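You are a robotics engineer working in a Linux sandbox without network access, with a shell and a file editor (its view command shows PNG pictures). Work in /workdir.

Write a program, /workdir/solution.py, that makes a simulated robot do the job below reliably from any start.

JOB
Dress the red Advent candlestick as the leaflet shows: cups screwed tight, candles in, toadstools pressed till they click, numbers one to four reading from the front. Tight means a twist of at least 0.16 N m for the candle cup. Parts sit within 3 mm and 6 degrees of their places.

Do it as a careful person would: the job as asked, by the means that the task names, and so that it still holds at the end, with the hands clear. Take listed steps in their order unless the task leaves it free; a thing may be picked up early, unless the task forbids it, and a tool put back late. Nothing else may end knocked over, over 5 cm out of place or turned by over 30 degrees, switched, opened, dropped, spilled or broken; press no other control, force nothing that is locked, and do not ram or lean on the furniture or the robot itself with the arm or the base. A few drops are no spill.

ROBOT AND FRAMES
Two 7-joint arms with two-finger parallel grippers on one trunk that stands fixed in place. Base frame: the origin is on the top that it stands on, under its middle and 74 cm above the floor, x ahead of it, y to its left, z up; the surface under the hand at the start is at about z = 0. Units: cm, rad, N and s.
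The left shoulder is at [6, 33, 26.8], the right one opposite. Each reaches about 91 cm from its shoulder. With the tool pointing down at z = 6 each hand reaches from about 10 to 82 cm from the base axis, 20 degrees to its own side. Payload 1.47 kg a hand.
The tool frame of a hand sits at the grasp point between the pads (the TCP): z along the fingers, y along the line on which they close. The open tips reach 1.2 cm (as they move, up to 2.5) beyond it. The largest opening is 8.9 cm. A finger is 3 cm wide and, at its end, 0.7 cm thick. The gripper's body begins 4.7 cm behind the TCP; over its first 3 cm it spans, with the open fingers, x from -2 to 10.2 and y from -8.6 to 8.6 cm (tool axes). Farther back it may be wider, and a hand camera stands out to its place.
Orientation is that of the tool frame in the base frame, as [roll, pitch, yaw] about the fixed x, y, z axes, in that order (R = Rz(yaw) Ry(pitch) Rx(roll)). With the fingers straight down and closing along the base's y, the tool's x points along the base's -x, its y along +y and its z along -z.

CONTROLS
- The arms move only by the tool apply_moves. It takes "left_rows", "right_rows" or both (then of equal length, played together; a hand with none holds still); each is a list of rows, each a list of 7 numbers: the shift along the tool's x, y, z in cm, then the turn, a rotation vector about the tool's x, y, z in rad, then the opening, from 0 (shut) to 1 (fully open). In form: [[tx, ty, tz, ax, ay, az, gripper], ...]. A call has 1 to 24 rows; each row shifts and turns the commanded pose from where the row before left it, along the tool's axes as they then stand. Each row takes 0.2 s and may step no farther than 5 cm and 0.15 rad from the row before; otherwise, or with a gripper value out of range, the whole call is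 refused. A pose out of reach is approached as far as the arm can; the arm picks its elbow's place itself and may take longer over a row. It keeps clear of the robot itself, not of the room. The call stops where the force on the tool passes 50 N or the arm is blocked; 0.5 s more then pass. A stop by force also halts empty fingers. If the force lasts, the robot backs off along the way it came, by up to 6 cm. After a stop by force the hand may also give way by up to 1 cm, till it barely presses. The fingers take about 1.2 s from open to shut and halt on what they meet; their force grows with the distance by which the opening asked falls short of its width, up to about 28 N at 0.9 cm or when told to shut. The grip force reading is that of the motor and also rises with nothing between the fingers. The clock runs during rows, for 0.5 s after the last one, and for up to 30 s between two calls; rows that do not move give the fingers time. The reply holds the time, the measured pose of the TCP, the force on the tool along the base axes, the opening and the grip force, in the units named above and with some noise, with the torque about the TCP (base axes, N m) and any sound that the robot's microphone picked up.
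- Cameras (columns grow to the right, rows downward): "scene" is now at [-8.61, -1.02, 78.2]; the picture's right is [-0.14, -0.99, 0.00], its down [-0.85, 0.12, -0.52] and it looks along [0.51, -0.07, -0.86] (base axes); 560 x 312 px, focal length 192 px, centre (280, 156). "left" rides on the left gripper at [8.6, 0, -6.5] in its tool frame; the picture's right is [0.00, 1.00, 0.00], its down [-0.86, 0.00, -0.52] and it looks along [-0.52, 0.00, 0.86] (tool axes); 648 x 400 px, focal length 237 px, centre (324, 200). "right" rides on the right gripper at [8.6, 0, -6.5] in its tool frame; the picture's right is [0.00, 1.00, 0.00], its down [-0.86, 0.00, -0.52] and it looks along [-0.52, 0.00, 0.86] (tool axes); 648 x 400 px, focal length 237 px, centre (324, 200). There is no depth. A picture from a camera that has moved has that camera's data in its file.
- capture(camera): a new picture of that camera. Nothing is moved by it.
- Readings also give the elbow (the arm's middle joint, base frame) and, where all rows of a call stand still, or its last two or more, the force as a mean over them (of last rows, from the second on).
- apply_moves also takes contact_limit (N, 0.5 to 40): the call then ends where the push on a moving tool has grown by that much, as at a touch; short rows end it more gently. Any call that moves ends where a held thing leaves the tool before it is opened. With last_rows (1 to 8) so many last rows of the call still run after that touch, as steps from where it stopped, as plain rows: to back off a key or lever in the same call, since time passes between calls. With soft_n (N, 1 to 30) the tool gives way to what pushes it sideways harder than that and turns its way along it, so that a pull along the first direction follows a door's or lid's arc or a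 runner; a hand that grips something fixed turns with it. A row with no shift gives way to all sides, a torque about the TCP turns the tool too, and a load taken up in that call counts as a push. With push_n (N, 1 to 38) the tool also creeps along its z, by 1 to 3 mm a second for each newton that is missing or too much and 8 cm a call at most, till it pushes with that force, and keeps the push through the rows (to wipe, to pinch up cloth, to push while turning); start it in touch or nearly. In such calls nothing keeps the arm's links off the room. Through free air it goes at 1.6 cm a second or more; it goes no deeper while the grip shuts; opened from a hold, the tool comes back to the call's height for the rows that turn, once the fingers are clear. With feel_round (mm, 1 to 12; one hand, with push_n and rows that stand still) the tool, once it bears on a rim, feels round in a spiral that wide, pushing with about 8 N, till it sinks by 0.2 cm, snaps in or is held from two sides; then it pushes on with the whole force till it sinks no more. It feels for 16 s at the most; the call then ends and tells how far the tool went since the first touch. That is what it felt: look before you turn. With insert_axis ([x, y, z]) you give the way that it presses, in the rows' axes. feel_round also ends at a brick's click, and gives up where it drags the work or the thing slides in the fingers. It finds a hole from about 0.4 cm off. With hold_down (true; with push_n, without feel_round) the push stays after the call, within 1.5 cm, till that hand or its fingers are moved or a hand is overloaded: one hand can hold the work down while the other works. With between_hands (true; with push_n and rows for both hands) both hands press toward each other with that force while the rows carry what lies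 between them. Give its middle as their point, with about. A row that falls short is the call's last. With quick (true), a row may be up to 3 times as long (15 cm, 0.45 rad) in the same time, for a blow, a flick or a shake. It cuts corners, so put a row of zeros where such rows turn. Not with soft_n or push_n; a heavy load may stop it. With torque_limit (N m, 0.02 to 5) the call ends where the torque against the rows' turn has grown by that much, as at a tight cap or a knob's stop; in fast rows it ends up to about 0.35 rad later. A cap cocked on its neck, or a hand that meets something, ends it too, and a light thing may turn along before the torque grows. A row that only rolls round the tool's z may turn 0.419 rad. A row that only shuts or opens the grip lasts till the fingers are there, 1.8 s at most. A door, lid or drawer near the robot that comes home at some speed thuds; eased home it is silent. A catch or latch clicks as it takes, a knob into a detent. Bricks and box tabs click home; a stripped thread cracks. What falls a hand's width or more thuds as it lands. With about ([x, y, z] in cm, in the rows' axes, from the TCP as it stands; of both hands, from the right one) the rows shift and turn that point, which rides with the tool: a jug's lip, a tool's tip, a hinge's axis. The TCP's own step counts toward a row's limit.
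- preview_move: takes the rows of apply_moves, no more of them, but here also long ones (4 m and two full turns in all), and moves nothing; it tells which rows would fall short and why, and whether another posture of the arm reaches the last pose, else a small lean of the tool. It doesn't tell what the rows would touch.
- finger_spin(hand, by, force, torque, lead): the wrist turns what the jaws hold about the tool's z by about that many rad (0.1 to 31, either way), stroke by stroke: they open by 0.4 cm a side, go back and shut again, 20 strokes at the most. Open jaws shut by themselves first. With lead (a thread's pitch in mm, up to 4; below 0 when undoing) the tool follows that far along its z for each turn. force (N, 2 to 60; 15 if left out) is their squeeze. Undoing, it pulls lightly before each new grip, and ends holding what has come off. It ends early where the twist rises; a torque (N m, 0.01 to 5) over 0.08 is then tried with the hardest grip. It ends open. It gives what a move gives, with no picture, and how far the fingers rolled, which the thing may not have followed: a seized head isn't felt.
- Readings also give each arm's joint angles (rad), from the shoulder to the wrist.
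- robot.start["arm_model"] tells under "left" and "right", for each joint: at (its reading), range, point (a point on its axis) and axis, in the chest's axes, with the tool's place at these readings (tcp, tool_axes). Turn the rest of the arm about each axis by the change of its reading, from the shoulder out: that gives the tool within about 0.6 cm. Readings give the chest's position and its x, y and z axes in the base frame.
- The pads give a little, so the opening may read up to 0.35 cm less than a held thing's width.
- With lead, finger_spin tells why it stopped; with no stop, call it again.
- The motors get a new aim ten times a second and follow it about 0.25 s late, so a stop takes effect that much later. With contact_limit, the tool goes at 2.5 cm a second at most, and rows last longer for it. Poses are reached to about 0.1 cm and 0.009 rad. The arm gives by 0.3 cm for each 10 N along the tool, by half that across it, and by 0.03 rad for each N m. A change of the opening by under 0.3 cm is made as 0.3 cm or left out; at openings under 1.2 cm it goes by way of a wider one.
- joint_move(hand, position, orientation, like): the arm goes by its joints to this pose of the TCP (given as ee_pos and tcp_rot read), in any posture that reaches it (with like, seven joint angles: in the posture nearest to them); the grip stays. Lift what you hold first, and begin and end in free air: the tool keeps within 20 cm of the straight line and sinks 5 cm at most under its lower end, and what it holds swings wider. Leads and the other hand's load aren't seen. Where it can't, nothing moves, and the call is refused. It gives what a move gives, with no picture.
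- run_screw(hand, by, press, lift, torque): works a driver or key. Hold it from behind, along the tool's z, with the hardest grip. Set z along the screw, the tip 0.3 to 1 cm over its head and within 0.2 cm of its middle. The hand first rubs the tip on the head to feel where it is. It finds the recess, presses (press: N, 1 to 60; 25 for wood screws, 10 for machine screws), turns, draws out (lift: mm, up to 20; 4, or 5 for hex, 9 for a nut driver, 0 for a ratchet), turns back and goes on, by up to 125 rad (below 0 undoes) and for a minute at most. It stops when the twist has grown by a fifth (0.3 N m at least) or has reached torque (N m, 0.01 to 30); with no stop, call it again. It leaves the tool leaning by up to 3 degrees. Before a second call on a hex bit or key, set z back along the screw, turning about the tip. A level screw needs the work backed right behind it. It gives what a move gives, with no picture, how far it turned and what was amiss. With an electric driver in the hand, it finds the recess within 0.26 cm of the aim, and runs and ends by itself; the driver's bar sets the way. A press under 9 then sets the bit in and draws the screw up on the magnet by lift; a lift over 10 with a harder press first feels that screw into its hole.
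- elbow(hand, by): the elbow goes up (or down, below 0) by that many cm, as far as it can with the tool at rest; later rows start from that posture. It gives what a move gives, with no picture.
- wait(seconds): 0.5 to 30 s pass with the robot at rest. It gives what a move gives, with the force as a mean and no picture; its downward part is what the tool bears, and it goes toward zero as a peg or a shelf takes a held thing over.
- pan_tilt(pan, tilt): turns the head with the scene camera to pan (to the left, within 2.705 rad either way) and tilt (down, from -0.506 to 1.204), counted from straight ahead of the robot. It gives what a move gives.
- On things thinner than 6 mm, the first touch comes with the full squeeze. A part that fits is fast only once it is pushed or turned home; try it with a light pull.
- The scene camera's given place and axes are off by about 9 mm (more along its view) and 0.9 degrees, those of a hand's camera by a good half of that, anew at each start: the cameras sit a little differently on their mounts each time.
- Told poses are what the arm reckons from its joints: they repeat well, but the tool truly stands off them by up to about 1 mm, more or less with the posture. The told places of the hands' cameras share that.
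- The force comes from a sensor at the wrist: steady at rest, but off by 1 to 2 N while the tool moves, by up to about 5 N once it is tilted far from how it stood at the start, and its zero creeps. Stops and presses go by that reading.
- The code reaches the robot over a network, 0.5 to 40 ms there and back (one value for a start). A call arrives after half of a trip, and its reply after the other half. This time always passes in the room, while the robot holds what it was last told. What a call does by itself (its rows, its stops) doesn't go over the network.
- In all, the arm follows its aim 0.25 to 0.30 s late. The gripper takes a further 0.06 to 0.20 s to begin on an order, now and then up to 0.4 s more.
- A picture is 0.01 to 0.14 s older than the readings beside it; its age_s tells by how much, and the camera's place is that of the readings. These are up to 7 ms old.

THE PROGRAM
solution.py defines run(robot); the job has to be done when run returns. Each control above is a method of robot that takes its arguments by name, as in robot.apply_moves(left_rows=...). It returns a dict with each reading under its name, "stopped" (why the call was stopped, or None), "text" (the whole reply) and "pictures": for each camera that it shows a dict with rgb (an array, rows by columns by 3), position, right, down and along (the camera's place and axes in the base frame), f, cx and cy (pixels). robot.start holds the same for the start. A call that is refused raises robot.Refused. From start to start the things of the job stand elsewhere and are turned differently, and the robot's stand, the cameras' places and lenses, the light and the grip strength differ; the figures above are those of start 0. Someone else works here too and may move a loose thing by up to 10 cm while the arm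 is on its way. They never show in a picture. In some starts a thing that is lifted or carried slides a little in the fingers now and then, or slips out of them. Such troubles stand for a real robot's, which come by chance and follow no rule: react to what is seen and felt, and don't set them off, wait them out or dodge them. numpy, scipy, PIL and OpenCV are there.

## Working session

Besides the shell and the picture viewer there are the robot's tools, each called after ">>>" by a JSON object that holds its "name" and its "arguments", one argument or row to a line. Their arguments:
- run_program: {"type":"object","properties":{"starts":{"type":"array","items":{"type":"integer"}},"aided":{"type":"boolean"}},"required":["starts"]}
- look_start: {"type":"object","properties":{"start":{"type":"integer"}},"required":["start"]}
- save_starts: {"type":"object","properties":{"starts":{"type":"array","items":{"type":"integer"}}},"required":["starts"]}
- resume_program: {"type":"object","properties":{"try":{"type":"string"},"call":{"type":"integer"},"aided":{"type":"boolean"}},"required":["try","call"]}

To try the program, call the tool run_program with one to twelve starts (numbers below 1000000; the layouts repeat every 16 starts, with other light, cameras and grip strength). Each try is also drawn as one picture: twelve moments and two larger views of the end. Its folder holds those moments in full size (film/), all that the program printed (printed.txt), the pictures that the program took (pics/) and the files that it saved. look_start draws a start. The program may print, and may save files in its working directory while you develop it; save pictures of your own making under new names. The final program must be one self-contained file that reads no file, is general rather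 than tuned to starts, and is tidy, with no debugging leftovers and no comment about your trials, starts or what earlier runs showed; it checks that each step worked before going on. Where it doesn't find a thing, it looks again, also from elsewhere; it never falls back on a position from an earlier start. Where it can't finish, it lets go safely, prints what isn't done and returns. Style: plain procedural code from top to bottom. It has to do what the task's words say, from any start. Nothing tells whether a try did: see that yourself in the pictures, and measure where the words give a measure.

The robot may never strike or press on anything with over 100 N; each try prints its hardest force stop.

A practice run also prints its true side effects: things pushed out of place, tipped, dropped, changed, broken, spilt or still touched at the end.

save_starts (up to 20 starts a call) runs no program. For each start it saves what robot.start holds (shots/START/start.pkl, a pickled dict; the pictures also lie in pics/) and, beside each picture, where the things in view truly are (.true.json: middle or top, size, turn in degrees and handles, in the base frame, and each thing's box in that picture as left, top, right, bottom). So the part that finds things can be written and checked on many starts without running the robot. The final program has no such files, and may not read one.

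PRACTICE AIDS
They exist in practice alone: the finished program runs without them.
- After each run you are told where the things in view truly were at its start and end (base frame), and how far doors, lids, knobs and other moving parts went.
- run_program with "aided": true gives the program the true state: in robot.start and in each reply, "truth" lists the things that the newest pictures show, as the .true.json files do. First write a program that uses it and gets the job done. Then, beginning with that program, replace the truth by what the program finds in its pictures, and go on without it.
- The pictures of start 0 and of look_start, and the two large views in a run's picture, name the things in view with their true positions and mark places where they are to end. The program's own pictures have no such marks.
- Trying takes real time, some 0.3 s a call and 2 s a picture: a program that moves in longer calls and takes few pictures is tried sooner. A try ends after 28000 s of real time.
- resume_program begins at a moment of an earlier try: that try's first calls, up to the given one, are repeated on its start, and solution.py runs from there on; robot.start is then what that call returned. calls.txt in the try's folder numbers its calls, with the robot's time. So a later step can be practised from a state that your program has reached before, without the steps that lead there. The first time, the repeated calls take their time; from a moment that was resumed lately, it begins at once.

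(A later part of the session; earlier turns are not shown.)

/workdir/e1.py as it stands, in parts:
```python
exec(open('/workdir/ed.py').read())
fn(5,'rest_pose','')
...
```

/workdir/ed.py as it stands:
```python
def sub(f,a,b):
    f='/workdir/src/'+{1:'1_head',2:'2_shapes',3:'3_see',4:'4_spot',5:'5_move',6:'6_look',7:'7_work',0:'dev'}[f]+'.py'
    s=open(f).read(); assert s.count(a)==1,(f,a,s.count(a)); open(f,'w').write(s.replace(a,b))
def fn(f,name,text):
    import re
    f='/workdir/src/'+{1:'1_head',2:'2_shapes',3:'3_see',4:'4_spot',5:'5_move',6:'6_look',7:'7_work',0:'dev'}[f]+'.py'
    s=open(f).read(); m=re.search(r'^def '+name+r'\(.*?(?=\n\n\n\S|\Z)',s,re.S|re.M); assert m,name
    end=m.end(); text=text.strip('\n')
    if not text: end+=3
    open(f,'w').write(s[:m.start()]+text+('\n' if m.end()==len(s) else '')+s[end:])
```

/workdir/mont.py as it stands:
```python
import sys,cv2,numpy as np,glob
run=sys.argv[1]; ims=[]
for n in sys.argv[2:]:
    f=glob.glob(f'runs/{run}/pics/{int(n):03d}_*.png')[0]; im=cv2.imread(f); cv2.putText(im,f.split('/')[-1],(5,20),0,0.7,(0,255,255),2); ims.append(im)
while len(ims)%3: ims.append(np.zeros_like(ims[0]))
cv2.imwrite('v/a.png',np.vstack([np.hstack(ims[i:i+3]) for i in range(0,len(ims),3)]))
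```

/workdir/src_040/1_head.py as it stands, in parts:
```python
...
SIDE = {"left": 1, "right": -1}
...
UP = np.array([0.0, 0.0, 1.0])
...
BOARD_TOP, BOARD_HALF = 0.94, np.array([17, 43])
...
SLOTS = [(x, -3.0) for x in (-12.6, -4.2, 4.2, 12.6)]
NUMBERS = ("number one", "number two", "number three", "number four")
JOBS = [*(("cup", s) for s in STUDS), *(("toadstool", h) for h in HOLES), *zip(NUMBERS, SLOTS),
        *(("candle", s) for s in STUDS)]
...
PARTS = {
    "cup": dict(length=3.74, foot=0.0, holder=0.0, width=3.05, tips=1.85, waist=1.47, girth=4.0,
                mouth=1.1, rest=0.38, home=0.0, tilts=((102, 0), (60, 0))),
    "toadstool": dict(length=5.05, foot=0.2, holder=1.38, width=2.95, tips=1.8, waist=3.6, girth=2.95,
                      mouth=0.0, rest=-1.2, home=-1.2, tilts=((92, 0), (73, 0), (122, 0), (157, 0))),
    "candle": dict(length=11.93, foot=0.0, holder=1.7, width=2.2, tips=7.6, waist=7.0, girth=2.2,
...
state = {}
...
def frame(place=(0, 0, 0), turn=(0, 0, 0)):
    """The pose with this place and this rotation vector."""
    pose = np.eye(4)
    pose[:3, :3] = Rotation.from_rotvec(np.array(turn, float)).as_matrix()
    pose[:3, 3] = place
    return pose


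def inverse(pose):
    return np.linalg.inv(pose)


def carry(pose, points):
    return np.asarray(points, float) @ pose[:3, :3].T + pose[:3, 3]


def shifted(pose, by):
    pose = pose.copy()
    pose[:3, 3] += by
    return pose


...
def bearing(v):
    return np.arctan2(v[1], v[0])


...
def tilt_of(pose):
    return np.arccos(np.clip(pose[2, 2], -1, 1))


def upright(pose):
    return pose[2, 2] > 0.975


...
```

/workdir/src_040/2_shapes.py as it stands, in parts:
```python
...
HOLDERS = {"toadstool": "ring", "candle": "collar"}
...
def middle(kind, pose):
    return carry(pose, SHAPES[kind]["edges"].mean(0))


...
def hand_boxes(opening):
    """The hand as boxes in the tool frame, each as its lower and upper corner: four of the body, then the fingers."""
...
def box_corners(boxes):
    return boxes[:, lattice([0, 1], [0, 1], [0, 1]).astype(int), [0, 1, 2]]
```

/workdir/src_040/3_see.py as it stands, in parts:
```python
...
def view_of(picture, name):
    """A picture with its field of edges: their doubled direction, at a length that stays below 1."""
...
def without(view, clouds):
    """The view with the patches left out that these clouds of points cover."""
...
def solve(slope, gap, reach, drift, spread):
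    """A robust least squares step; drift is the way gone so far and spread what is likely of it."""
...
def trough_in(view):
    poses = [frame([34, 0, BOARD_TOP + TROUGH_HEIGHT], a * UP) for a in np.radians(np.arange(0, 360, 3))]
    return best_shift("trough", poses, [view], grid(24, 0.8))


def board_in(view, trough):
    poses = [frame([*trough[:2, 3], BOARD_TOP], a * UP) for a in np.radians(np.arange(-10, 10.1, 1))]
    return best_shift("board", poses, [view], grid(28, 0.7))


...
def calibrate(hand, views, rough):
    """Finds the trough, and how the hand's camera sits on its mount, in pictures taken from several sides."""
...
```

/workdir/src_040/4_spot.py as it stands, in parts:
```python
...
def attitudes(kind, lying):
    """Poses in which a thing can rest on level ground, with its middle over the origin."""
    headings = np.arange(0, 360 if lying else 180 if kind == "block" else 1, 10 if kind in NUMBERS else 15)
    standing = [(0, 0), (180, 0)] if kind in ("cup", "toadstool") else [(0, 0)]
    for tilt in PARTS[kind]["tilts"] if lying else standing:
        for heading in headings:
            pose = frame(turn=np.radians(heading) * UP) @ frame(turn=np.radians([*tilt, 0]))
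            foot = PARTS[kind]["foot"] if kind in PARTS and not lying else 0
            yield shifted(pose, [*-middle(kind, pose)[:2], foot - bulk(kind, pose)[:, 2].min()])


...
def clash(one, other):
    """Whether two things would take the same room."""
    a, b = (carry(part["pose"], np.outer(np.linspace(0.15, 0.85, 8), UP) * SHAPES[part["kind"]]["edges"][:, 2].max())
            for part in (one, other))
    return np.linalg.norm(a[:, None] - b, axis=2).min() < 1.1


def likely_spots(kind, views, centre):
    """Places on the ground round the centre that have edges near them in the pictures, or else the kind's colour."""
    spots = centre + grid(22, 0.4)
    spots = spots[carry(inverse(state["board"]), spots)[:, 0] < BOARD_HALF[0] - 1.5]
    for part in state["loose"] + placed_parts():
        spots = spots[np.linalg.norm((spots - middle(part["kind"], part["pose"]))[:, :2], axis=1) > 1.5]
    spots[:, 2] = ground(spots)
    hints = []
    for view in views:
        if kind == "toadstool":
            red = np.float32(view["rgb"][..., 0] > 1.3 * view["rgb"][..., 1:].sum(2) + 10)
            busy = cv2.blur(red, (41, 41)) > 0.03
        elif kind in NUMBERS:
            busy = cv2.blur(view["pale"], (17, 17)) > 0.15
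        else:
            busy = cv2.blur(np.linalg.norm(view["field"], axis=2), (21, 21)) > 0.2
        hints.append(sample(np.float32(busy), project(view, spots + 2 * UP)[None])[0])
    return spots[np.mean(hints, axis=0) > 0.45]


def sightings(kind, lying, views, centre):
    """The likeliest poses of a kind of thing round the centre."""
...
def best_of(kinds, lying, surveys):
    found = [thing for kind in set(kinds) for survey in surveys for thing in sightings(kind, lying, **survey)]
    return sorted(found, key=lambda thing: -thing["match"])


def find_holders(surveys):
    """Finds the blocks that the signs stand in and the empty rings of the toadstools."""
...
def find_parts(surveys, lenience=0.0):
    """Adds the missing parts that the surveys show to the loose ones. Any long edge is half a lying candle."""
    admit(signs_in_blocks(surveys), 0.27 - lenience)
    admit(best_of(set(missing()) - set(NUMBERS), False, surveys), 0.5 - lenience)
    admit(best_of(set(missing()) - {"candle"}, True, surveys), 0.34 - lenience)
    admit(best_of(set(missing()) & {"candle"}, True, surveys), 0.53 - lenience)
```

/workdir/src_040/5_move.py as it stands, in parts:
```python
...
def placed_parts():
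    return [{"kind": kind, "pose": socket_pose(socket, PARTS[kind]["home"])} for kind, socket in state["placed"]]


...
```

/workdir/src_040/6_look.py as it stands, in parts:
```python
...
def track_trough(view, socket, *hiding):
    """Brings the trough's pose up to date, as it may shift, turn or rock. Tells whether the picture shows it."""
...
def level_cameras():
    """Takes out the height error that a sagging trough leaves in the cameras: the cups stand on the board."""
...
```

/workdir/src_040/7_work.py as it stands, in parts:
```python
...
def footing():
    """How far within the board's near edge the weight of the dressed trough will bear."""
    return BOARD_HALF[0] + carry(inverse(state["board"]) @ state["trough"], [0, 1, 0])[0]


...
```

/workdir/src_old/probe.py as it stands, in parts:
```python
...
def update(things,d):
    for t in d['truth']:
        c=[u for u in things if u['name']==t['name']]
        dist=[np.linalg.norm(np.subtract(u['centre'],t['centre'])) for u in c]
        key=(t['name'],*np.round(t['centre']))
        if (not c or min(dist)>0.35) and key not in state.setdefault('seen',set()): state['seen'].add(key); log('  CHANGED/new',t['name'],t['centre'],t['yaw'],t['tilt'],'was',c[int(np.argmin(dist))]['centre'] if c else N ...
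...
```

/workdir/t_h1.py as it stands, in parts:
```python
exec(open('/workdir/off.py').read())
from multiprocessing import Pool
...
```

View /workdir/v/a.png

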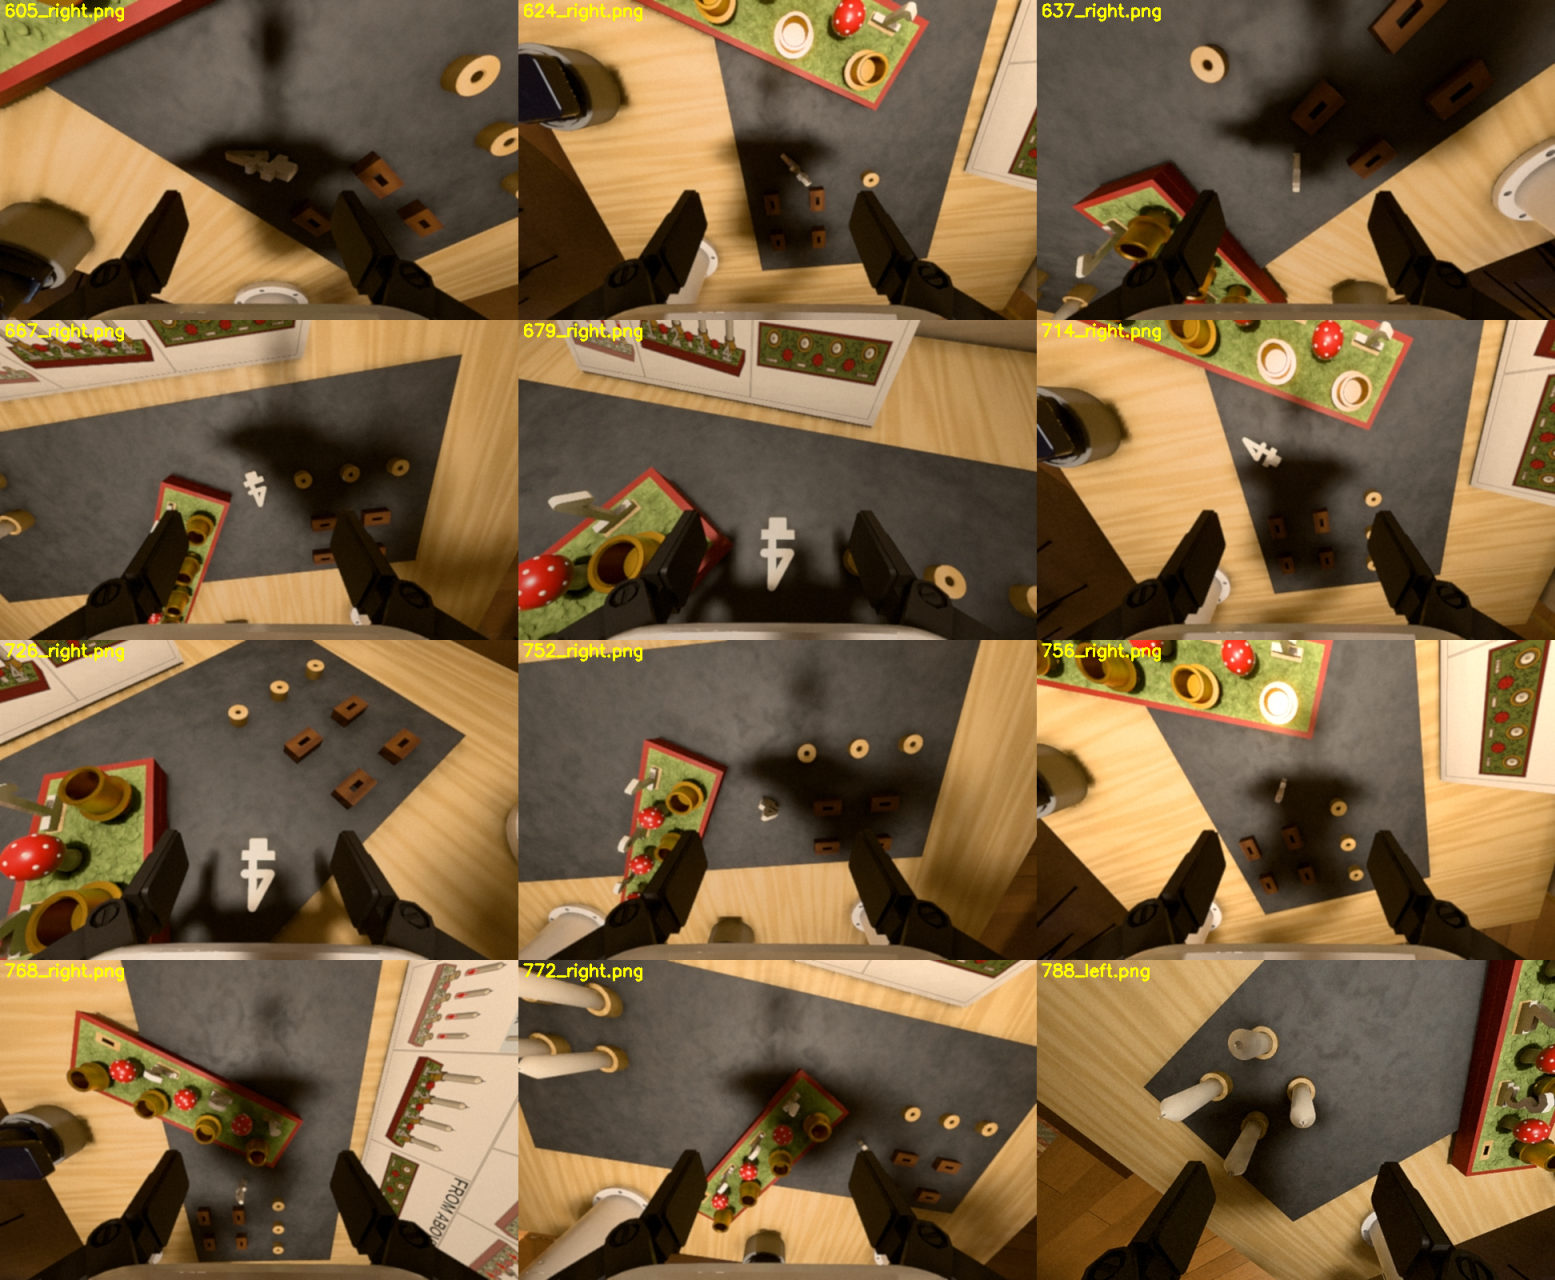

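```bash
cd /workdir && cat > off.py <<'P'
# offline: rebuild views from a plain run's pics
import json,glob,sys,numpy as np
from PIL import Image
import subprocess
src=''.join(open(f).read() for f in sorted(glob.glob('/workdir/src/[1-7]_*.py')))
exec(src)
np.set_printoptions(precision=2,suppress=True,linewidth=200)
CT=np.eye(4); CT[:3]=np.column_stack([[0,1,0],[-0.856,0,-0.517],[-0.517,0,0.856],[8.6,0,-6.5]])
def load(run,n,opening=8.88):
    f=glob.glob(f'/workdir/runs/{run}/pics/{int(n):03d}_*.png')[0]; name=f.split('_')[-1][:-4]
    p=json.load(open(f[:-4]+'.json')); p['rgb']=np.array(Image.open(f).convert('RGB'))
    v=view_of(p,name)
    if name=='scene': return v
    return without(v,carry(v['told']@inverse(CT),box_corners(hand_boxes(opening)[4:])))
def setup(run):
    ns=sorted(int(f.split('/')[-1].split('_')[0]) for f in glob.glob(f'/workdir/runs/{run}/pics/*.png'))[3:]
    state.update(mount={n:np.eye(4) for n in (*SIDE,'scene')},load=None,loose=[],refuted=[],holders=[],placed=[],failed_grasps=[],laid_down=[])
    v=load(run,ns[0]); state['trough']=trough_in(v); state['board']=board_in(v,state['trough']); S=[]
    for hand,k in (('left',1),('right',9)):
        t=calibrate(hand,[load(run,n) for n in ns[k:k+4]],state['trough'])
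        state.update(trough=t,board=shifted(state['board'],(t-state['trough'])[:3,3]*[1,1,0]))
        c=carry(state['board'],[-1,29*SIDE[hand],0]); S.append({'views':[load(run,n) for n in ns[k+4:k+8]],'centre':c})
    find_holders(S); find_parts(S); level_cameras()
    state["holders"] += [{"kind": HOLDERS[part["kind"]], "pose": frame([*part["pose"][:2, 3], BOARD_TOP])} for part in state["loose"] if part["kind"] in HOLDERS and upright(part["pose"])]
    return ns
def sv(run,ns):
    vs=[load(run,n) for n in ns]; A=np.zeros((3,3)); b=np.zeros(3)
    for v in vs:
        c=v['told']; M=np.eye(3)-np.outer(c[:3,2],c[:3,2]); A+=M; b+=M@c[:3,3]
    return {'views':vs,'centre':np.linalg.solve(A,b)-2*UP}
def show(p): return f"{p['kind']} m={p['match']:.2f} {middle(p['kind'],p['pose'])} tilt={np.degrees(tilt_of(p['pose'])):.0f} edge={p['pose'][2,0]:.2f} yaw={np.degrees(bearing(p['pose'][:3,0])):.0f}"
P
cat > t_137.py <<'P'
exec(open('/workdir/off.py').read())
import pickle,os,time
run='042_start137'
if not os.path.exists('s137.pkl'):
    ns=setup(run)
    for t in state['loose']+state['holders']: t.pop('views',None)
    pickle.dump((ns,state),open('s137.pkl','wb'))
ns,s=pickle.load(open('s137.pkl','rb')); state.update(s)
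state['placed']=JOBS[:10]; state['loose']=[p for p in state['loose'] if p['kind']=='candle']
track_trough(load(run,569),SLOTS[1]); print(state['trough'][:3,3])
for first in map(int,sys.argv[1:]):
    i=ns.index(first); S=sv(run,ns[i:i+4]); t=time.time()
    print(first,S['centre']); 
    for p in best_of(['number four'],True,[S])[:3]: print('   ',show(p),[o['kind'] for o in placed_parts() if clash(p,o)])
    print('   %.0fs'%(time.time()-t))
P
python t_137.py 557 588 620 748 764 783 803 819 899 918 937 953 973 992 1052
```

```text
[26.67  6.28  4.07]
557 [ 28.41 -11.44   0.77]
    number four m=0.42 [ 25.72 -10.32   2.39] tilt=121 edge=0.86 yaw=131 []
    number four m=0.30 [ 26.31 -11.03   2.52] tilt=92 edge=-1.00 yaw=-70 []
    number four m=0.25 [ 26.21 -10.85   2.51] tilt=118 edge=0.88 yaw=-39 []
   8s
588 [ 25.8  -10.31   0.79]
    number four m=0.45 [ 26.5  -11.38   2.36] tilt=121 edge=0.86 yaw=131 []
    number four m=0.30 [ 12.36 -30.78   2.26] tilt=38 edge=0.02 yaw=108 []
   8s
620 [ 26.62 -11.33   0.81]
    number four m=0.42 [ 29.2  -14.26   2.46] tilt=120 edge=0.86 yaw=132 []
    number four m=0.36 [ 29.03 -14.18   2.83] tilt=123 edge=-0.84 yaw=-48 []
    number four m=0.29 [ 12.46 -31.83   2.09] tilt=35 edge=0.01 yaw=-82 []
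   9s
748 [ 35.29 -12.95   0.74]
    number four m=0.16 [30.92  1.82  7.05] tilt=18 edge=0.01 yaw=59 ['cup']
   5s
764 [37.28  4.78  3.85]
   8s
783 [36.72 33.68  0.44]
    number four m=0.28 [19.5  16.76  5.79] tilt=55 edge=-0.05 yaw=161 []
   6s
803 [ 37.85 -24.27   0.66]
   3s
819 [22.27  4.43  3.63]
    number four m=0.39 [ 7.85 26.56  1.99] tilt=38 edge=-0.07 yaw=-167 []
   11s
899 [37.2   4.74  3.76]
    number four m=0.24 [23.39 11.55  5.61] tilt=105 edge=0.97 yaw=152 ['number three']
    number four m=0.17 [33.86  6.43  5.97] tilt=76 edge=0.97 yaw=-0 ['number two']
   8s
918 [36.88 33.7   0.49]
    number four m=0.25 [19.3  16.86  5.95] tilt=53 edge=0.06 yaw=160 []
   7s
937 [ 37.76 -24.24   0.73]
   3s
953 [22.32  4.43  3.68]
    number four m=0.24 [29.69  4.26  6.75] tilt=16 edge=0.04 yaw=5 []
   11s
973 [21.79 33.4   0.46]
    number four m=0.15 [11.5  29.79  2.62] tilt=20 edge=-0.02 yaw=61 []
   5s
992 [ 22.79 -24.54   0.6 ]
    number four m=0.21 [ 12.07 -30.04   2.22] tilt=38 edge=0.03 yaw=-63 []
    number four m=0.20 [  8.77 -27.8    1.97] tilt=79 edge=0.98 yaw=152 []
   4s
1052 [37.34  4.69  3.95]
   9s
```

```bash
cd /workdir && python mont.py 042_start137 748 760 1064 1071 1085 1176 1258 1350 1981 && python -c "
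import cv2;i=cv2.imread('v/a.png');cv2.imwrite('v/a.png',cv2.resize(i,None,fx=.8,fy=.8,interpolation=cv2.INTER_AREA))"
```

```text
(no output)
```

View /workdir/v/a.png

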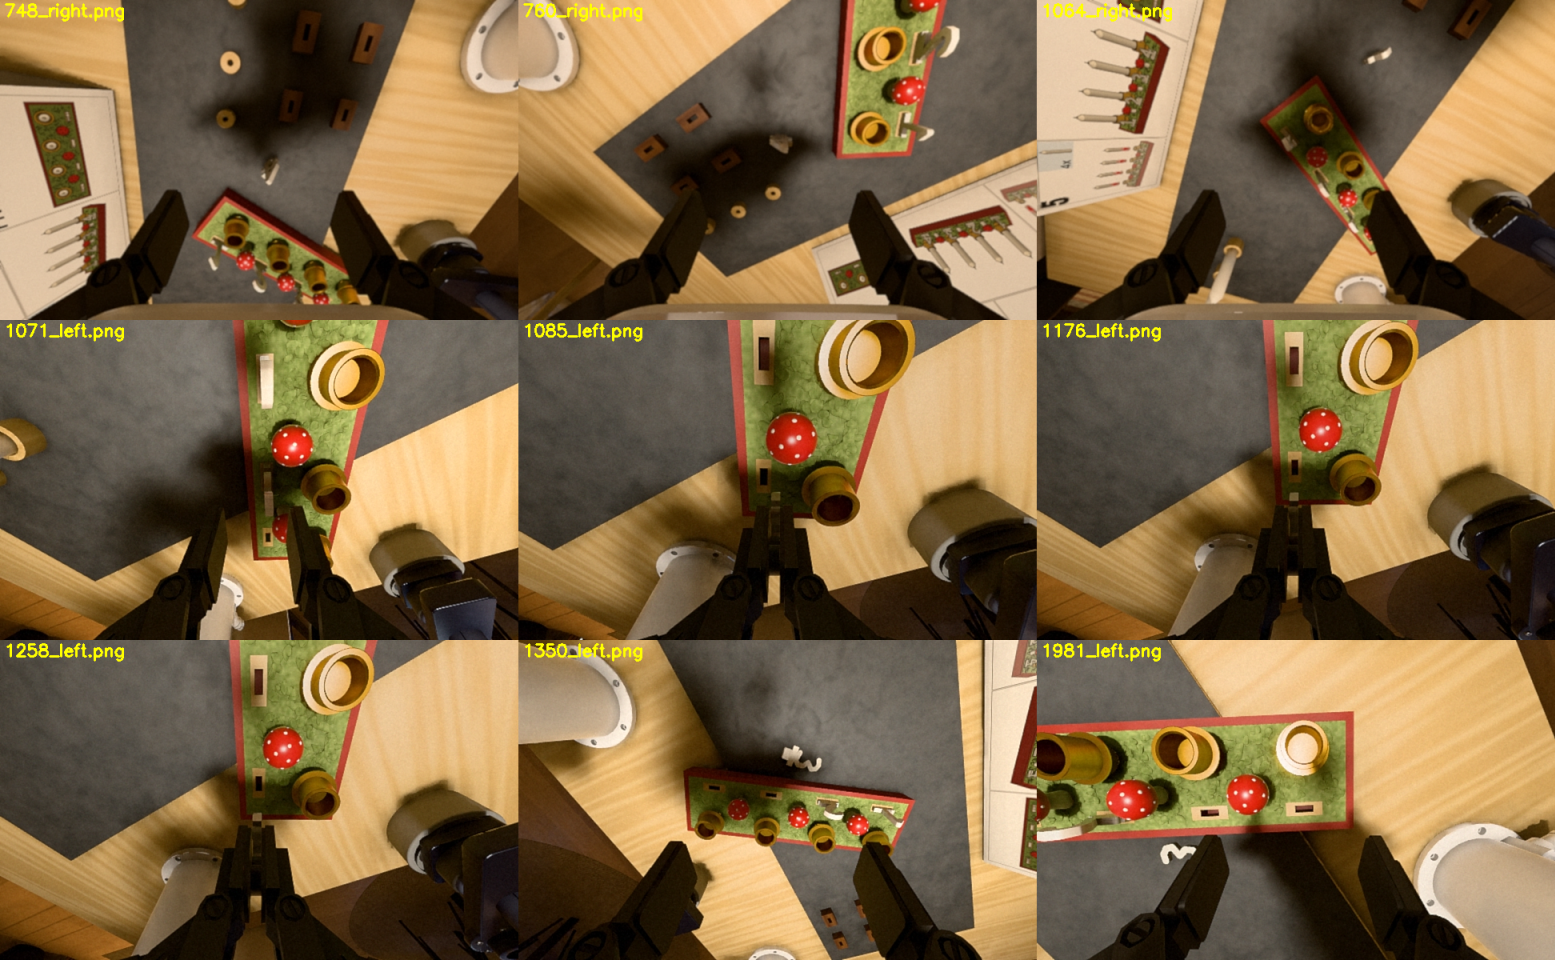

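```bash
cd /workdir && nproc; grep -l "===== number" runs/03[0-9]_*/log.txt | while read f; do echo -n "$(basename $(dirname $f)):$(grep -c DROPPED $f) "; done; ls *.py; cat t_h1.py | head -50
```

```text
2
030_start1:4 030_start10:4 030_start13:4 030_start3:4 030_start6:4 030_start7:4 033_start108:0 033_start109:0 033_start110:0 033_start111:0 033_start112:0 033_start113:0 033_start116:0 033_start117:0 033_start118:0 033_start120:0 crop.py
e1.py
e2.py
e3.py
ed.py
fin.py
fin2.py
lib.py
lint.py
main.py
mont.py
off.py
pv.py
solution.py
solution_024.py
solution_042.py
t1.py
t10.py
t11.py
t12.py
t13.py
t14.py
t15.py
t16.py
t17.py
t18.py
t19.py
t2.py
t20.py
t21.py
t22.py
t3.py
t4.py
t5.py
t6.py
t7.py
t8.py
t9.py
t_137.py
t_ba.py
t_c1.py
t_cal.py
t_cal2.py
t_d2.py
t_d3.py
t_d4.py
t_d5.py
t_d6.py
t_d7.py
t_d8.py
t_d9.py
t_drop.py
t_fit.py
t_h1.py
t_h2.py
t_hov.py
t_lay.py
t_num.py
t_ov.py
t_prof.py
t_rect.py
t_stock.py
t_w1.py
exec(open('/workdir/off.py').read())
from multiprocessing import Pool
def one(run):
    fs=sorted(glob.glob(f'/workdir/runs/{run}/*survey*.pkl')); first=int(sorted(glob.glob(f'/workdir/runs/{run}/*pick*.pkl'))[0].split('/')[-1][:3])
    fs=[f for f in fs if int(f.split('/')[-1][:3])<first][:8]
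    vs=[load(f,True) for f in fs]; state.update(loose=[],holders=[],placed=[],refuted=[],failed_grasps=[]); o=run
    for kind,h in (('cup','left'),('toadstool','right')):
        S=[s for s in sightings(kind,False,[v for v in vs if v['camera']==h],carry(state['board'],[-1,29*SIDE[h],0])) if right_colour(s)]
        S.sort(key=lambda s:-s['match']); done=[]
        for s in S:
            if any(clash(s,d) for d in done) or s['match']<0.36: continue
            done.append(s); r=[x['match'] for x in S if clash(x,s) and upright(x['pose'])!=upright(s['pose'])]
            o+=f" {kind[0]}{'' if upright(s['pose']) else 'HEAD'}{s['match']:.2f}/{max(r,default=0):.2f}"
    return o.replace('0.','.')
with Pool(2) as P: print('\n'.join(P.map(one,sys.argv[1:])))
```

```bash
cd /workdir && cat >> off.py <<'P'
import pickle
_load=load
def load(a,b=False,*c):
    if not a.endswith('.pkl'): return _load(a,b,*c)
    d=pickle.load(open(a,'rb'))
    if b:
        state.update(d['state']); state.update(refuted=[],failed_grasps=[],laid_down=[])
    v=view_of(d['pic'],d['hand'])
    if d['hand']!='scene': v=without(v,carry(d['tool'],box_corners(hand_boxes(d['opening'])[4:])))
    v['truth']=d['truth']; return v
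P
cat t_stock.py; ls runs | sed 's/_.*//' | uniq -c | tr '\n' ' '; for r in runs/02[6-9]_* runs/03[0-2]_*; do echo -n "$(basename $r):$(ls $r | grep -c survey) "; done; cat t_d9.py | head -40
```

```text
exec(open('/workdir/off.py').read())
from multiprocessing import Pool
def one(run):
    fs=sorted(glob.glob(f'/workdir/runs/{run}/*survey*.pkl')); first=int(sorted(glob.glob(f'/workdir/runs/{run}/*pick*.pkl'))[0].split('/')[-1][:3])
    fs=[f for f in fs if int(f.split('/')[-1][:3])<first][:8]
    vs=[load(f,True) for f in fs]; state.update(loose=[],holders=[],placed=[],refuted=[],failed_grasps=[])
    sv=[{'views':[v for v in vs if v['camera']==h],'centre':carry(state['board'],[-1,29*SIDE[h],0])} for h in SIDE]
    t0=time.time(); find_holders(sv); find_parts(sv)
    T=[t for v in vs for t in v['truth'] or []]; o=''
    for p in state['loose']:
        c=carry(p['pose'],UP*PARTS[p['kind']]['length']/2); ts=[t for t in T if kind_of(t)==p['kind']]
        e=min([np.linalg.norm(c-t['centre']) for t in ts] or [0])
        if e>0.5 or not upright(p['pose']):
            g=ranked_grasps(hands_for(c)[0],p,STUDS[1] if p['kind']=='cup' else HOLES[1])
            o+=f" {p['kind'][:4]} t{np.degrees(np.arccos(min(1,p['pose'][2,2]))):.0f} m{p['match']:.2f} e{e:.1f} g{g[0]['index'] if g else None}({g[0]['score'] if g else 0:.1f})"
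    return f"{run} {time.time()-t0:.0f}s missing={missing()} holders={len(state['holders'])}"+o
with Pool(2) as P: print('\n'.join(P.map(one,sys.argv[1:])))
      1 002       1 003       1 004       1 005       1 006       1 007       3 008      12 009       8 010       4 011       1 012       1 013       3 014       1 015       4 016       1 017       1 018       4 019       8 020      10 021       1 022       1 023      12 024       4 025       2 026       6 027       4 028       6 029       6 030       6 031       1 032      10 033       6 034       6 035       1 036       6 037       1 038       6 039       6 040       1 041      12 042 026_start37:8 026_start5:8 027_start101:8 027_start104:20 027_start21:8 027_start37:40 027_start53:8 027_start97:68 028_start0:192 028_start10:145 028_start6:192 028_start7:144 029_start0:92 029_start10:140 029_start13:432 029_start3:351 029_start6:380 029_start7:128 030_start1:40 030_start10:220 030_start13:104 030_start3:237 030_start6:40 030_start7:292 031_start11:176 031_start12:78 031_start2:172 031_start4:196 031_start8:88 031_start9:48 032_start11:0 exec(open('/workdir/t_drop.py').read().split("def one(c)")[0])
def one(c):
    run,k,vs,T,centre=prep(c)
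    T=[t for t in T if t['tilt']>140]
    if not T: return '',[]
    T=min(T,key=lambda t:np.linalg.norm(t['centre']-centre))
    o=f"{run} {T['centre']} {T['tilt']}:"
    for lying in (False,True):
      found=[p for p in sorted(sightings(k,lying,vs,centre),key=lambda p:-p['match']) if not any(clash(p,q) for q in state['loose']+placed_parts())]
      for p in found[:3]: o+=f"  [{np.linalg.norm(carry(p['pose'],2.52*UP)-T['centre']):.1f} t{np.degrees(np.arccos(min(1,p['pose'][2,2]))):.0f} {p['match']:.2f} {right_colour(p)}]"
    return o,[draw(v,[(k,p['pose']) for p in found[:1]],3,(np.array(T['centre']),66)) for v in (vs*2)[:4]]
C=[c for r in sys.argv[1:] for c in cases(r) if c[1]=='toadstool']
with Pool(2) as P: R=P.map(one,C)
print('\n'.join(r[0] for r in R if r[0]))
mont('/workdir/v/a.png',[i for r in R for i in r[1]],8)
```

```bash
cd /workdir && cat >> off.py <<'P'
import time
def kind_of(t):
    n=t['name']
    return 'cup' if 'cup' in n else 'toadstool' if 'toad' in n else n[:-5] if 'sign' in n else 'candle' if n=='advent candle' else n
P
cat t_drop.py
```

```text
exec(open('/workdir/off.py').read())
import re
from multiprocessing import Pool
def cases(run):
    fs=sorted(glob.glob(f'/workdir/runs/{run}/*.pkl')); names=[f.split('/')[-1] for f in fs]; out=[]
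    kinds=[]; shot=0; k=None; pend=False
    for l in open(f'/workdir/runs/{run}/log.txt'):
        if '=====' in l: k=l.split('===== ')[1].split(' (')[0]
        m=re.search(r'shot (\d+)',l)
        if m: shot=int(m[1])
        if 'DROPPED' in l or 'left the tool' in l:
            p=np.array(re.findall(r'\[([-\d. ]+)\]',l)[-1 if 'DROPPED' in l else 0].split(),float)
            out.append((run,k,fs[shot:shot+4],p))
    return out
def prep(c):
    run,k,fs,p=c; vs=[load(f,True) for f in fs if 'survey' in f]
    T=[t for v in vs for t in v['truth'] or [] if kind_of(t)==k]
    state['placed']=[j for j in state['placed'] if j[0]!='x']; state['refuted']=[]
    return run,k,vs,T,np.append(p[:2],ground(p))
def one(c):
    run,k,vs,T,centre=prep(c)
    if len(vs)<2: return f'{run} {k} no views'
    t0=time.time(); found=sorted(sightings(k,True,vs,centre),key=lambda p:-p['match']); o=f"{run} {k} T={(T[0]['centre'],T[0]['tilt']) if T else None} {time.time()-t0:.0f}s"
    sec=np.argwhere(cv2.erode(SHAPES[k]['section'],np.ones((13,13))))[::40,::-1]; core=np.insert((sec-[120,20])/40,1,0,axis=1)
    board=carry(state["board"], lattice(range(-15, 16, 2), range(-41, 42, 2), [0])); grey=np.median(colours_at(board,vs),axis=0)
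    shown=0
    for p in found:
        if any(clash(p,q) for q in state['loose']+placed_parts()): continue
        c=carry(p['pose'],[0,0,3.05]); ok=bool(T) and np.linalg.norm(c-T[0]['centre'])<0.9
        if shown>=2 and not ok or shown>=4: continue
        shown+=1
        sh=agreement(k,p['pose'],vs,np.outer([-1.3,0,1.3],p['pose'][:3,2]),0.5)
        col=colours_at(carry(p['pose'],core),vs)-grey
        if not len(col): continue
        o+=f"\n   {'TRUE ' if ok else '     '} tilt={np.degrees(np.arccos(p['pose'][2,2])):.0f} n={abs(p['pose'][2,1]):.1f} m={p['match']:.2f} d={sh[1]-(sh[0]+sh[2])/2:.2f} br={np.percentile(col.mean(1),[25,50])} tint={np.median(-np.diff(col),axis=0)}"
    return o
if __name__=='__main__':
    C=[c for r in sys.argv[1:] for c in cases(r)]
    with Pool(8) as P: print('\n'.join(P.map(one,C)))
```

```bash
cd /workdir && cp -r src src_042 && python - <<'P'
exec(open('/workdir/ed.py').read())
sub(4,'''    headings = np.arange(0, 360 if lying else 180 if kind == "block" else 1, 10 if kind in NUMBERS else 15)
''','''    headings = range(0, 360, 10) if kind in NUMBERS else range(0, 360 if lying else 180 if kind == "block" else 1, 15)
''')
sub(4,'''if kind in PARTS and not lying else 0''','''if kind in HOLDERS and not lying else 0''')
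sub(4,'''        elif kind in NUMBERS:
            busy''','''        elif kind in NUMBERS and "pale" in view:
            busy''')
P
cat > t_s1.py <<'P'
exec(open('/workdir/off.py').read())
from multiprocessing import Pool
def groups(run):
    fs=sorted(glob.glob(f'/workdir/runs/{run}/*.pkl')); out=[]; cur=[]; seen=False
    for f in fs:
        if 'pick' in f: seen=True
        if seen and 'survey' in f and (not cur or cur[-1][-8:]==f[-8:]):
            cur.append(f)
            if len(cur)==4: out.append(cur); cur=[]
        else: cur=[]
    return out
def centre(vs):
    A=np.zeros((3,3)); b=np.zeros(3)
    for v in vs:
        c=v['told']; M=np.eye(3)-np.outer(c[:3,2],c[:3,2]); A+=M; b+=M@c[:3,3]
    return np.linalg.solve(A,b)-2*UP
def one(c):
    if c[0]=='137':
        ns,s=pickle.load(open('s137.pkl','rb')); state.update(s); run='042_start137'
        state['placed']=JOBS[:10]; state['loose']=[p for p in state['loose'] if p['kind']=='candle']
        track_trough(load(run,569),SLOTS[1]); i=ns.index(c[1]); vs=[load(run,n,8.88) for n in ns[i:i+4]]; k='number four'
        T=[{'centre':[33.5,-11.4,4.0],'tilt':0}] if c[1]>740 else []; name=str(c)
    else:
        vs=[load(f,True) for f in c]; name=c[0].split('runs/')[1][4:16]
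        state['placed']=[j for j in state['placed'] if j[0]!='x']
        ks=[k for k in NUMBERS if k not in [p['kind'] for p in state['loose']+placed_parts()]]
        if not ks: return None
        k=ks[0]; T=[t for v in vs for t in v['truth'] or [] if kind_of(t)==k]
    ce=centre(vs); o=f"{name} {k[7:]} T={(np.round(T[0]['centre']),T[0]['tilt'],round(float(np.linalg.norm(ce-T[0]['centre'])))) if T else None}".replace('array','')
    for lying in MODES:
        t0=time.time(); found=[p for p in sorted(sightings(k,lying,vs,ce),key=lambda p:-p['match']) if not any(clash(p,q) for q in state['loose']+placed_parts())]
        ok=[bool(T) and np.linalg.norm(carry(p['pose'],[0,0,3.05])-T[0]['centre'])<1.0 for p in found]
        t=[p for p,a in zip(found,ok) if a][:1]; f=[p for p,a in zip(found,ok) if not a][:1]
        o+=f" | {'L' if lying else 'U'} {time.time()-t0:.0f}s"+''.join(f" TRUE {p['match']:.2f} t{np.degrees(tilt_of(p['pose'])):.0f}" for p in t)+''.join(f" false {p['match']:.2f} {middle(k,p['pose']).round()}" for p in f)
    return o
MODES=[False,True]
if __name__=='__main__':
    C=[('137',n) for n in (557,663,710,748,764,783,803,819,899,918,937,992,1052)]
    for r in sys.argv[1:]:
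        G=groups(r); C+=G[:10]+G[10::12]
    with Pool(2) as P: print('\n'.join(o for o in P.map(one,C,1) if o))
P
timeout 570 python t_s1.py 030_start1 030_start6 030_start13
```

```text
('137', 557) four T=None | U 5s false 0.53 [41. -2.  4.] | L 9s false 0.42 [ 26. -10.   2.]
('137', 663) four T=None | U 4s false 0.58 [26.  1.  4.] | L 6s false 0.56 [ 40. -10.   1.]
('137', 710) four T=None | U 5s false 0.50 [17.  6.  3.] | L 11s false 0.55 [25. -7.  1.]
('137', 748) four T=(([ 34., -11.,   4.]), 0, 4) | U 4s TRUE 0.41 t0 false 0.47 [21.  4.  3.] | L 6s
('137', 764) four T=(([ 34., -11.,   4.]), 0, 17) | U 4s false 0.44 [24. 13.  4.] | L 9s
('137', 783) four T=(([ 34., -11.,   4.]), 0, 45) | U 5s false 0.31 [46. 41.  4.] | L 7s false 0.28 [20. 17.  6.]
('137', 803) four T=(([ 34., -11.,   4.]), 0, 14) | U 5s TRUE 0.46 t0 false 0.39 [41. -2.  4.] | L 3s
('137', 819) four T=(([ 34., -11.,   4.]), 0, 19) | U 4s false 0.52 [36. -4.  4.] | L 12s false 0.39 [ 8. 27.  2.]
('137', 899) four T=(([ 34., -11.,   4.]), 0, 17) | U 4s false 0.42 [25. 13.  4.] | L 8s
('137', 918) four T=(([ 34., -11.,   4.]), 0, 45) | U 6s false 0.34 [46. 41.  4.] | L 7s false 0.25 [19. 17.  6.]
('137', 937) four T=(([ 34., -11.,   4.]), 0, 14) | U 5s TRUE 0.47 t0 false 0.40 [41. -2.  4.] | L 3s
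('137', 992) four T=(([ 34., -11.,   4.]), 0, 17) | U 5s TRUE 0.50 t0 false 0.36 [41. -4.  4.] | L 4s false 0.21 [ 12. -30.   2.]
('137', 1052) four T=(([ 34., -11.,   4.]), 0, 17) | U 4s false 0.42 [22. 14.  4.] | L 8s
start1/019_s one T=(([ 37., -17.,   4.]), 0, 4) | U 5s false 0.39 [29.  7.  4.] | L 6s TRUE 0.52 t0
start1/027_s two T=(([26., -9.,  2.]), 95, 7) | U 4s false 0.45 [28. 10.  4.] | L 6s TRUE 0.41 t95
start1/032_s two T=(([ 29., -11.,   4.]), 0, 4) | U 5s TRUE 0.38 t0 false 0.42 [43. -5.  4.] | L 5s TRUE 0.38 t0
start1/040_s three T=(([29., -9.,  4.]), 0, 5) | U 4s TRUE 0.40 t0 false 0.34 [32.  2.  4.] | L 6s TRUE 0.40 t0 false 0.26 [52.  3.  4.]
start1/048_s four T=(([36., -8.,  1.]), 90, 6) | U 4s false 0.44 [25. 13.  4.] | L 7s TRUE 0.56 t89
start1/053_s four T=(([ 31., -11.,   1.]), 90, 1) | U 4s false 0.45 [30.  5.  4.] | L 6s TRUE 0.57 t91 false 0.24 [ 30. -11.   2.]
start1/058_s four T=(([25., -4.,  1.]), 90, 9) | U 5s false 0.48 [30.  6.  4.] | L 6s TRUE 0.57 t88
start1/063_s four T=(([ 33., -13.,   4.]), 0, 4) | U 4s TRUE 0.45 t0 false 0.49 [30.  6.  4.] | L 5s TRUE 0.45 t0
start6/019_s one T=(([21.,  7.,  1.]), 90, 11) | U 5s false 0.42 [2. 5. 3.] | L 13s TRUE 0.57 t91 false 0.31 [42. 31.  2.]
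start6/024_s one T=(([44., 19.,  1.]), 90, 1) | U 4s false 0.38 [47. 39.  4.] | L 10s TRUE 0.63 t90
start6/029_s one T=(([39., 20.,  4.]), 0, 4) | U 5s TRUE 0.59 t0 false 0.44 [40. 39.  4.] | L 8s TRUE 0.59 t0
start6/037_s two T=(([25., -8.,  4.]), 0, 10) | U 6s TRUE 0.55 t0 false 0.55 [23. 15.  4.] | L 6s TRUE 0.55 t0
start6/045_s three T=(([ 26., -23.,   2.]), 97, 16) | U 6s false 0.40 [26.  8.  4.] | L 8s TRUE 0.44 t96 false 0.30 [ 26. -22.   3.]
start6/050_s three T=(([43., 14.,  1.]), 90, 2) | U 4s false 0.31 [47. 32.  4.] | L 8s TRUE 0.53 t90 false 0.20 [48. 27.  4.]
start6/055_s three T=(([39., 20.,  4.]), 0, 4) | U 5s TRUE 0.45 t0 false 0.31 [50. 35.  4.] | L 8s TRUE 0.45 t0
start6/063_s four T=(([ 32., -10.,   7.]), 0, 5) | U 5s false 0.50 [23. 15.  4.] | L 8s TRUE 0.45 t0 false 0.21 [31. -9.  6.]
start13/019_ one T=(([26., -9.,  4.]), 1, 5) | U 5s TRUE 0.53 t0 false 0.42 [ 3. -5.  3.] | L 6s TRUE 0.53 t0 false 0.28 [  6. -27.   2.]
start13/027_ two T=(([22., -8.,  2.]), 95, 3) | U 5s false 0.46 [28.  6.  4.] | L 6s TRUE 0.48 t97
start13/032_ two T=(([45.,  5.,  1.]), 90, 1) | U 4s false 0.24 [ 34. -15.   4.] | L 3s TRUE 0.52 t89
start13/037_ two T=(([42.,  2.,  4.]), 0, 4) | U 4s TRUE 0.47 t0 false 0.39 [27.  5.  4.] | L 3s TRUE 0.47 t0
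start13/045_ three T=(([ 30., -18.,   1.]), 90, 8) | U 5s false 0.34 [ 32. -24.   4.] | L 8s TRUE 0.45 t87 false 0.29 [ 31. -19.   1.]
start13/050_ three T=(([44., 10.,  1.]), 90, 1) | U 4s false 0.29 [35. 28.  4.] | L 5s TRUE 0.54 t87
start13/055_ three T=(([46., 17.,  1.]), 90, 1) | U 4s false 0.34 [25. -3.  4.] | L 8s TRUE 0.54 t90 false 0.18 [38. 36.  4.]
start13/060_ three T=(([40.,  2.,  1.]), 90, 0) | U 4s false 0.27 [27.  3.  4.] | L 4s TRUE 0.53 t90
start13/065_ three T=(([44.,  4.,  1.]), 90, 1) | U 3s false 0.23 [51.  9.  4.] | L 4s TRUE 0.50 t89
start13/070_ three T=(([37., -2.,  4.]), 0, 4) | U 4s TRUE 0.39 t0 false 0.26 [ 33. -15.   4.] | L 4s TRUE 0.27 t0
start13/074_ three T=(([37., -2.,  4.]), 0, 13) | U 5s TRUE 0.38 t0 false 0.30 [38. 23.  4.] | L 4s
start13/127_ four T=(([42.,  2.,  1.]), 90, 1) | U 4s false 0.25 [ 34. -14.   4.] | L 3s TRUE 0.58 t91
```

```bash
cd /workdir && cp src_042/4_spot.py src/4_spot.py && grep -h "steady" runs/033_start117/log.txt runs/027_start*/log.txt | cut -c1-200; cat > t_133.py <<'P'
exec(open('/workdir/off.py').read())
run='042_start133'
ns=sorted(int(f.split('/')[-1].split('_')[0]) for f in glob.glob(f'/workdir/runs/{run}/pics/*.png'))[3:]
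state.update(mount={n:np.eye(4) for n in (*SIDE,'scene')},load=None,loose=[],refuted=[],holders=[],placed=[],failed_grasps=[],laid_down=[])
v=load(run,ns[0]); state['trough']=trough_in(v); state['board']=board_in(v,state['trough']); print(state['trough'][:3,3],state['board'][:3,3],footing())
for hand,k in (('left',1),('right',9)):
    t=calibrate(hand,[load(run,n) for n in ns[k:k+4]],state['trough'])
    state.update(trough=t,board=shifted(state['board'],(t-state['trough'])[:3,3]*[1,1,0]))
    print(state['trough'][:3,3],np.degrees(state['trough'][2,:2]),state['board'][:3,3],np.degrees(bearing(state['board'][:3,0])),footing())
print(ns[:22])
P
python t_133.py; sed -n 84,110p runs/042_start133/calls.txt | tr '\n' ';'
```

```text
[94 #76] steady_trough -0.8434519735392243 [18.79  5.3   4.14] [35.59  3.2   0.94]
[124 #87]    steady_trough -> 2.2547844485563253 [21.87  4.7   4.15] []
[93 #76] steady_trough -0.8337161552536472 [18.71  5.35  4.08] [35.51  3.95  0.94]
[126 #87]    steady_trough -> 2.1973903541381627 [21.71  4.71  4.07] [([21.8, 4.7, 3.1], 0, 77.0)]
[97 #76] steady_trough 7.494080120637866 [25.25 -1.85  4.12] [35.75 -1.15  0.94]
[97 #76]    steady_trough -> 7.494080120637866 [25.25 -1.85  4.12] [([25.2, -1.8, 3.1], 0, -102.0)]
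[96 #76] steady_trough -0.8437805972557086 [18.76  5.36  4.09] [35.56  3.26  0.94]
[128 #87]    steady_trough -> 2.428826946947556 [22.01  4.61  4.16] [([22.0, 4.7, 3.1], 0, 76.0)]
[95 #76] steady_trough -0.8709484810206973 [18.74  5.33  4.1 ] [35.54  3.23  0.94]
[128 #87]    steady_trough -> 2.2395786145057457 [21.82  4.71  4.05] [([21.9, 4.7, 3.1], 0, 77.0)]
[96 #76] steady_trough -0.7950631653860896 [18.77  5.34  4.06] [35.57  4.64  0.94]
[128 #87]    steady_trough -> 2.348205720676493 [21.9   4.84  3.97] [([22.0, 4.7, 3.1], 0, 77.0)]
[99 #84] steady_trough 12.603947903837497 [33.56  9.02  4.09] [37.06  4.82  0.94]
[99 #84]    steady_trough -> 12.603947903837497 [33.56  9.02  4.09] [([33.6, 8.9, 3.1], 0, 123.0)]
[20.4  4.   4.1] [37.2   1.9   0.94] -0.8478625900082228
[18.82  5.27  4.15] [-0.15  0.02] [35.62  3.17  0.94] -2.0 -0.8436407683552254
[18.74  5.38  4.1 ] [ 0.04 -0.2 ] [35.54  3.28  0.94] -2.0 -0.8433798880785588
[11, 16, 21, 25, 30, 35, 39, 44, 49, 57, 62, 66, 71, 76, 80, 85, 90, 104, 109, 123, 146, 166]
84 122.9 s apply_moves;85 125.1 s apply_moves;86 126.1 s wait;87 126.1 s capture;88 126.6 s preview_move;89 128.7 s apply_moves;90 129.8 s wait;91 129.8 s capture;92 130.8 s apply_moves;93 131.8 s apply_moves;94 132.8 s apply_moves;95 136.8 s apply_moves;96 137.8 s apply_moves;97 139.4 s apply_moves;98 140.6 s apply_moves;99 142.3 s apply_moves;100 142.4 s preview_move;101 145.8 s apply_moves;102 146.8 s wait;103 146.8 s capture;104 147.9 s apply_moves;105 148.8 s apply_moves;106 149.8 s apply_moves;107 150.8 s apply_moves;108 153.1 s apply_moves;109 153.9 s apply_moves;110 154.8 s apply_moves;
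```

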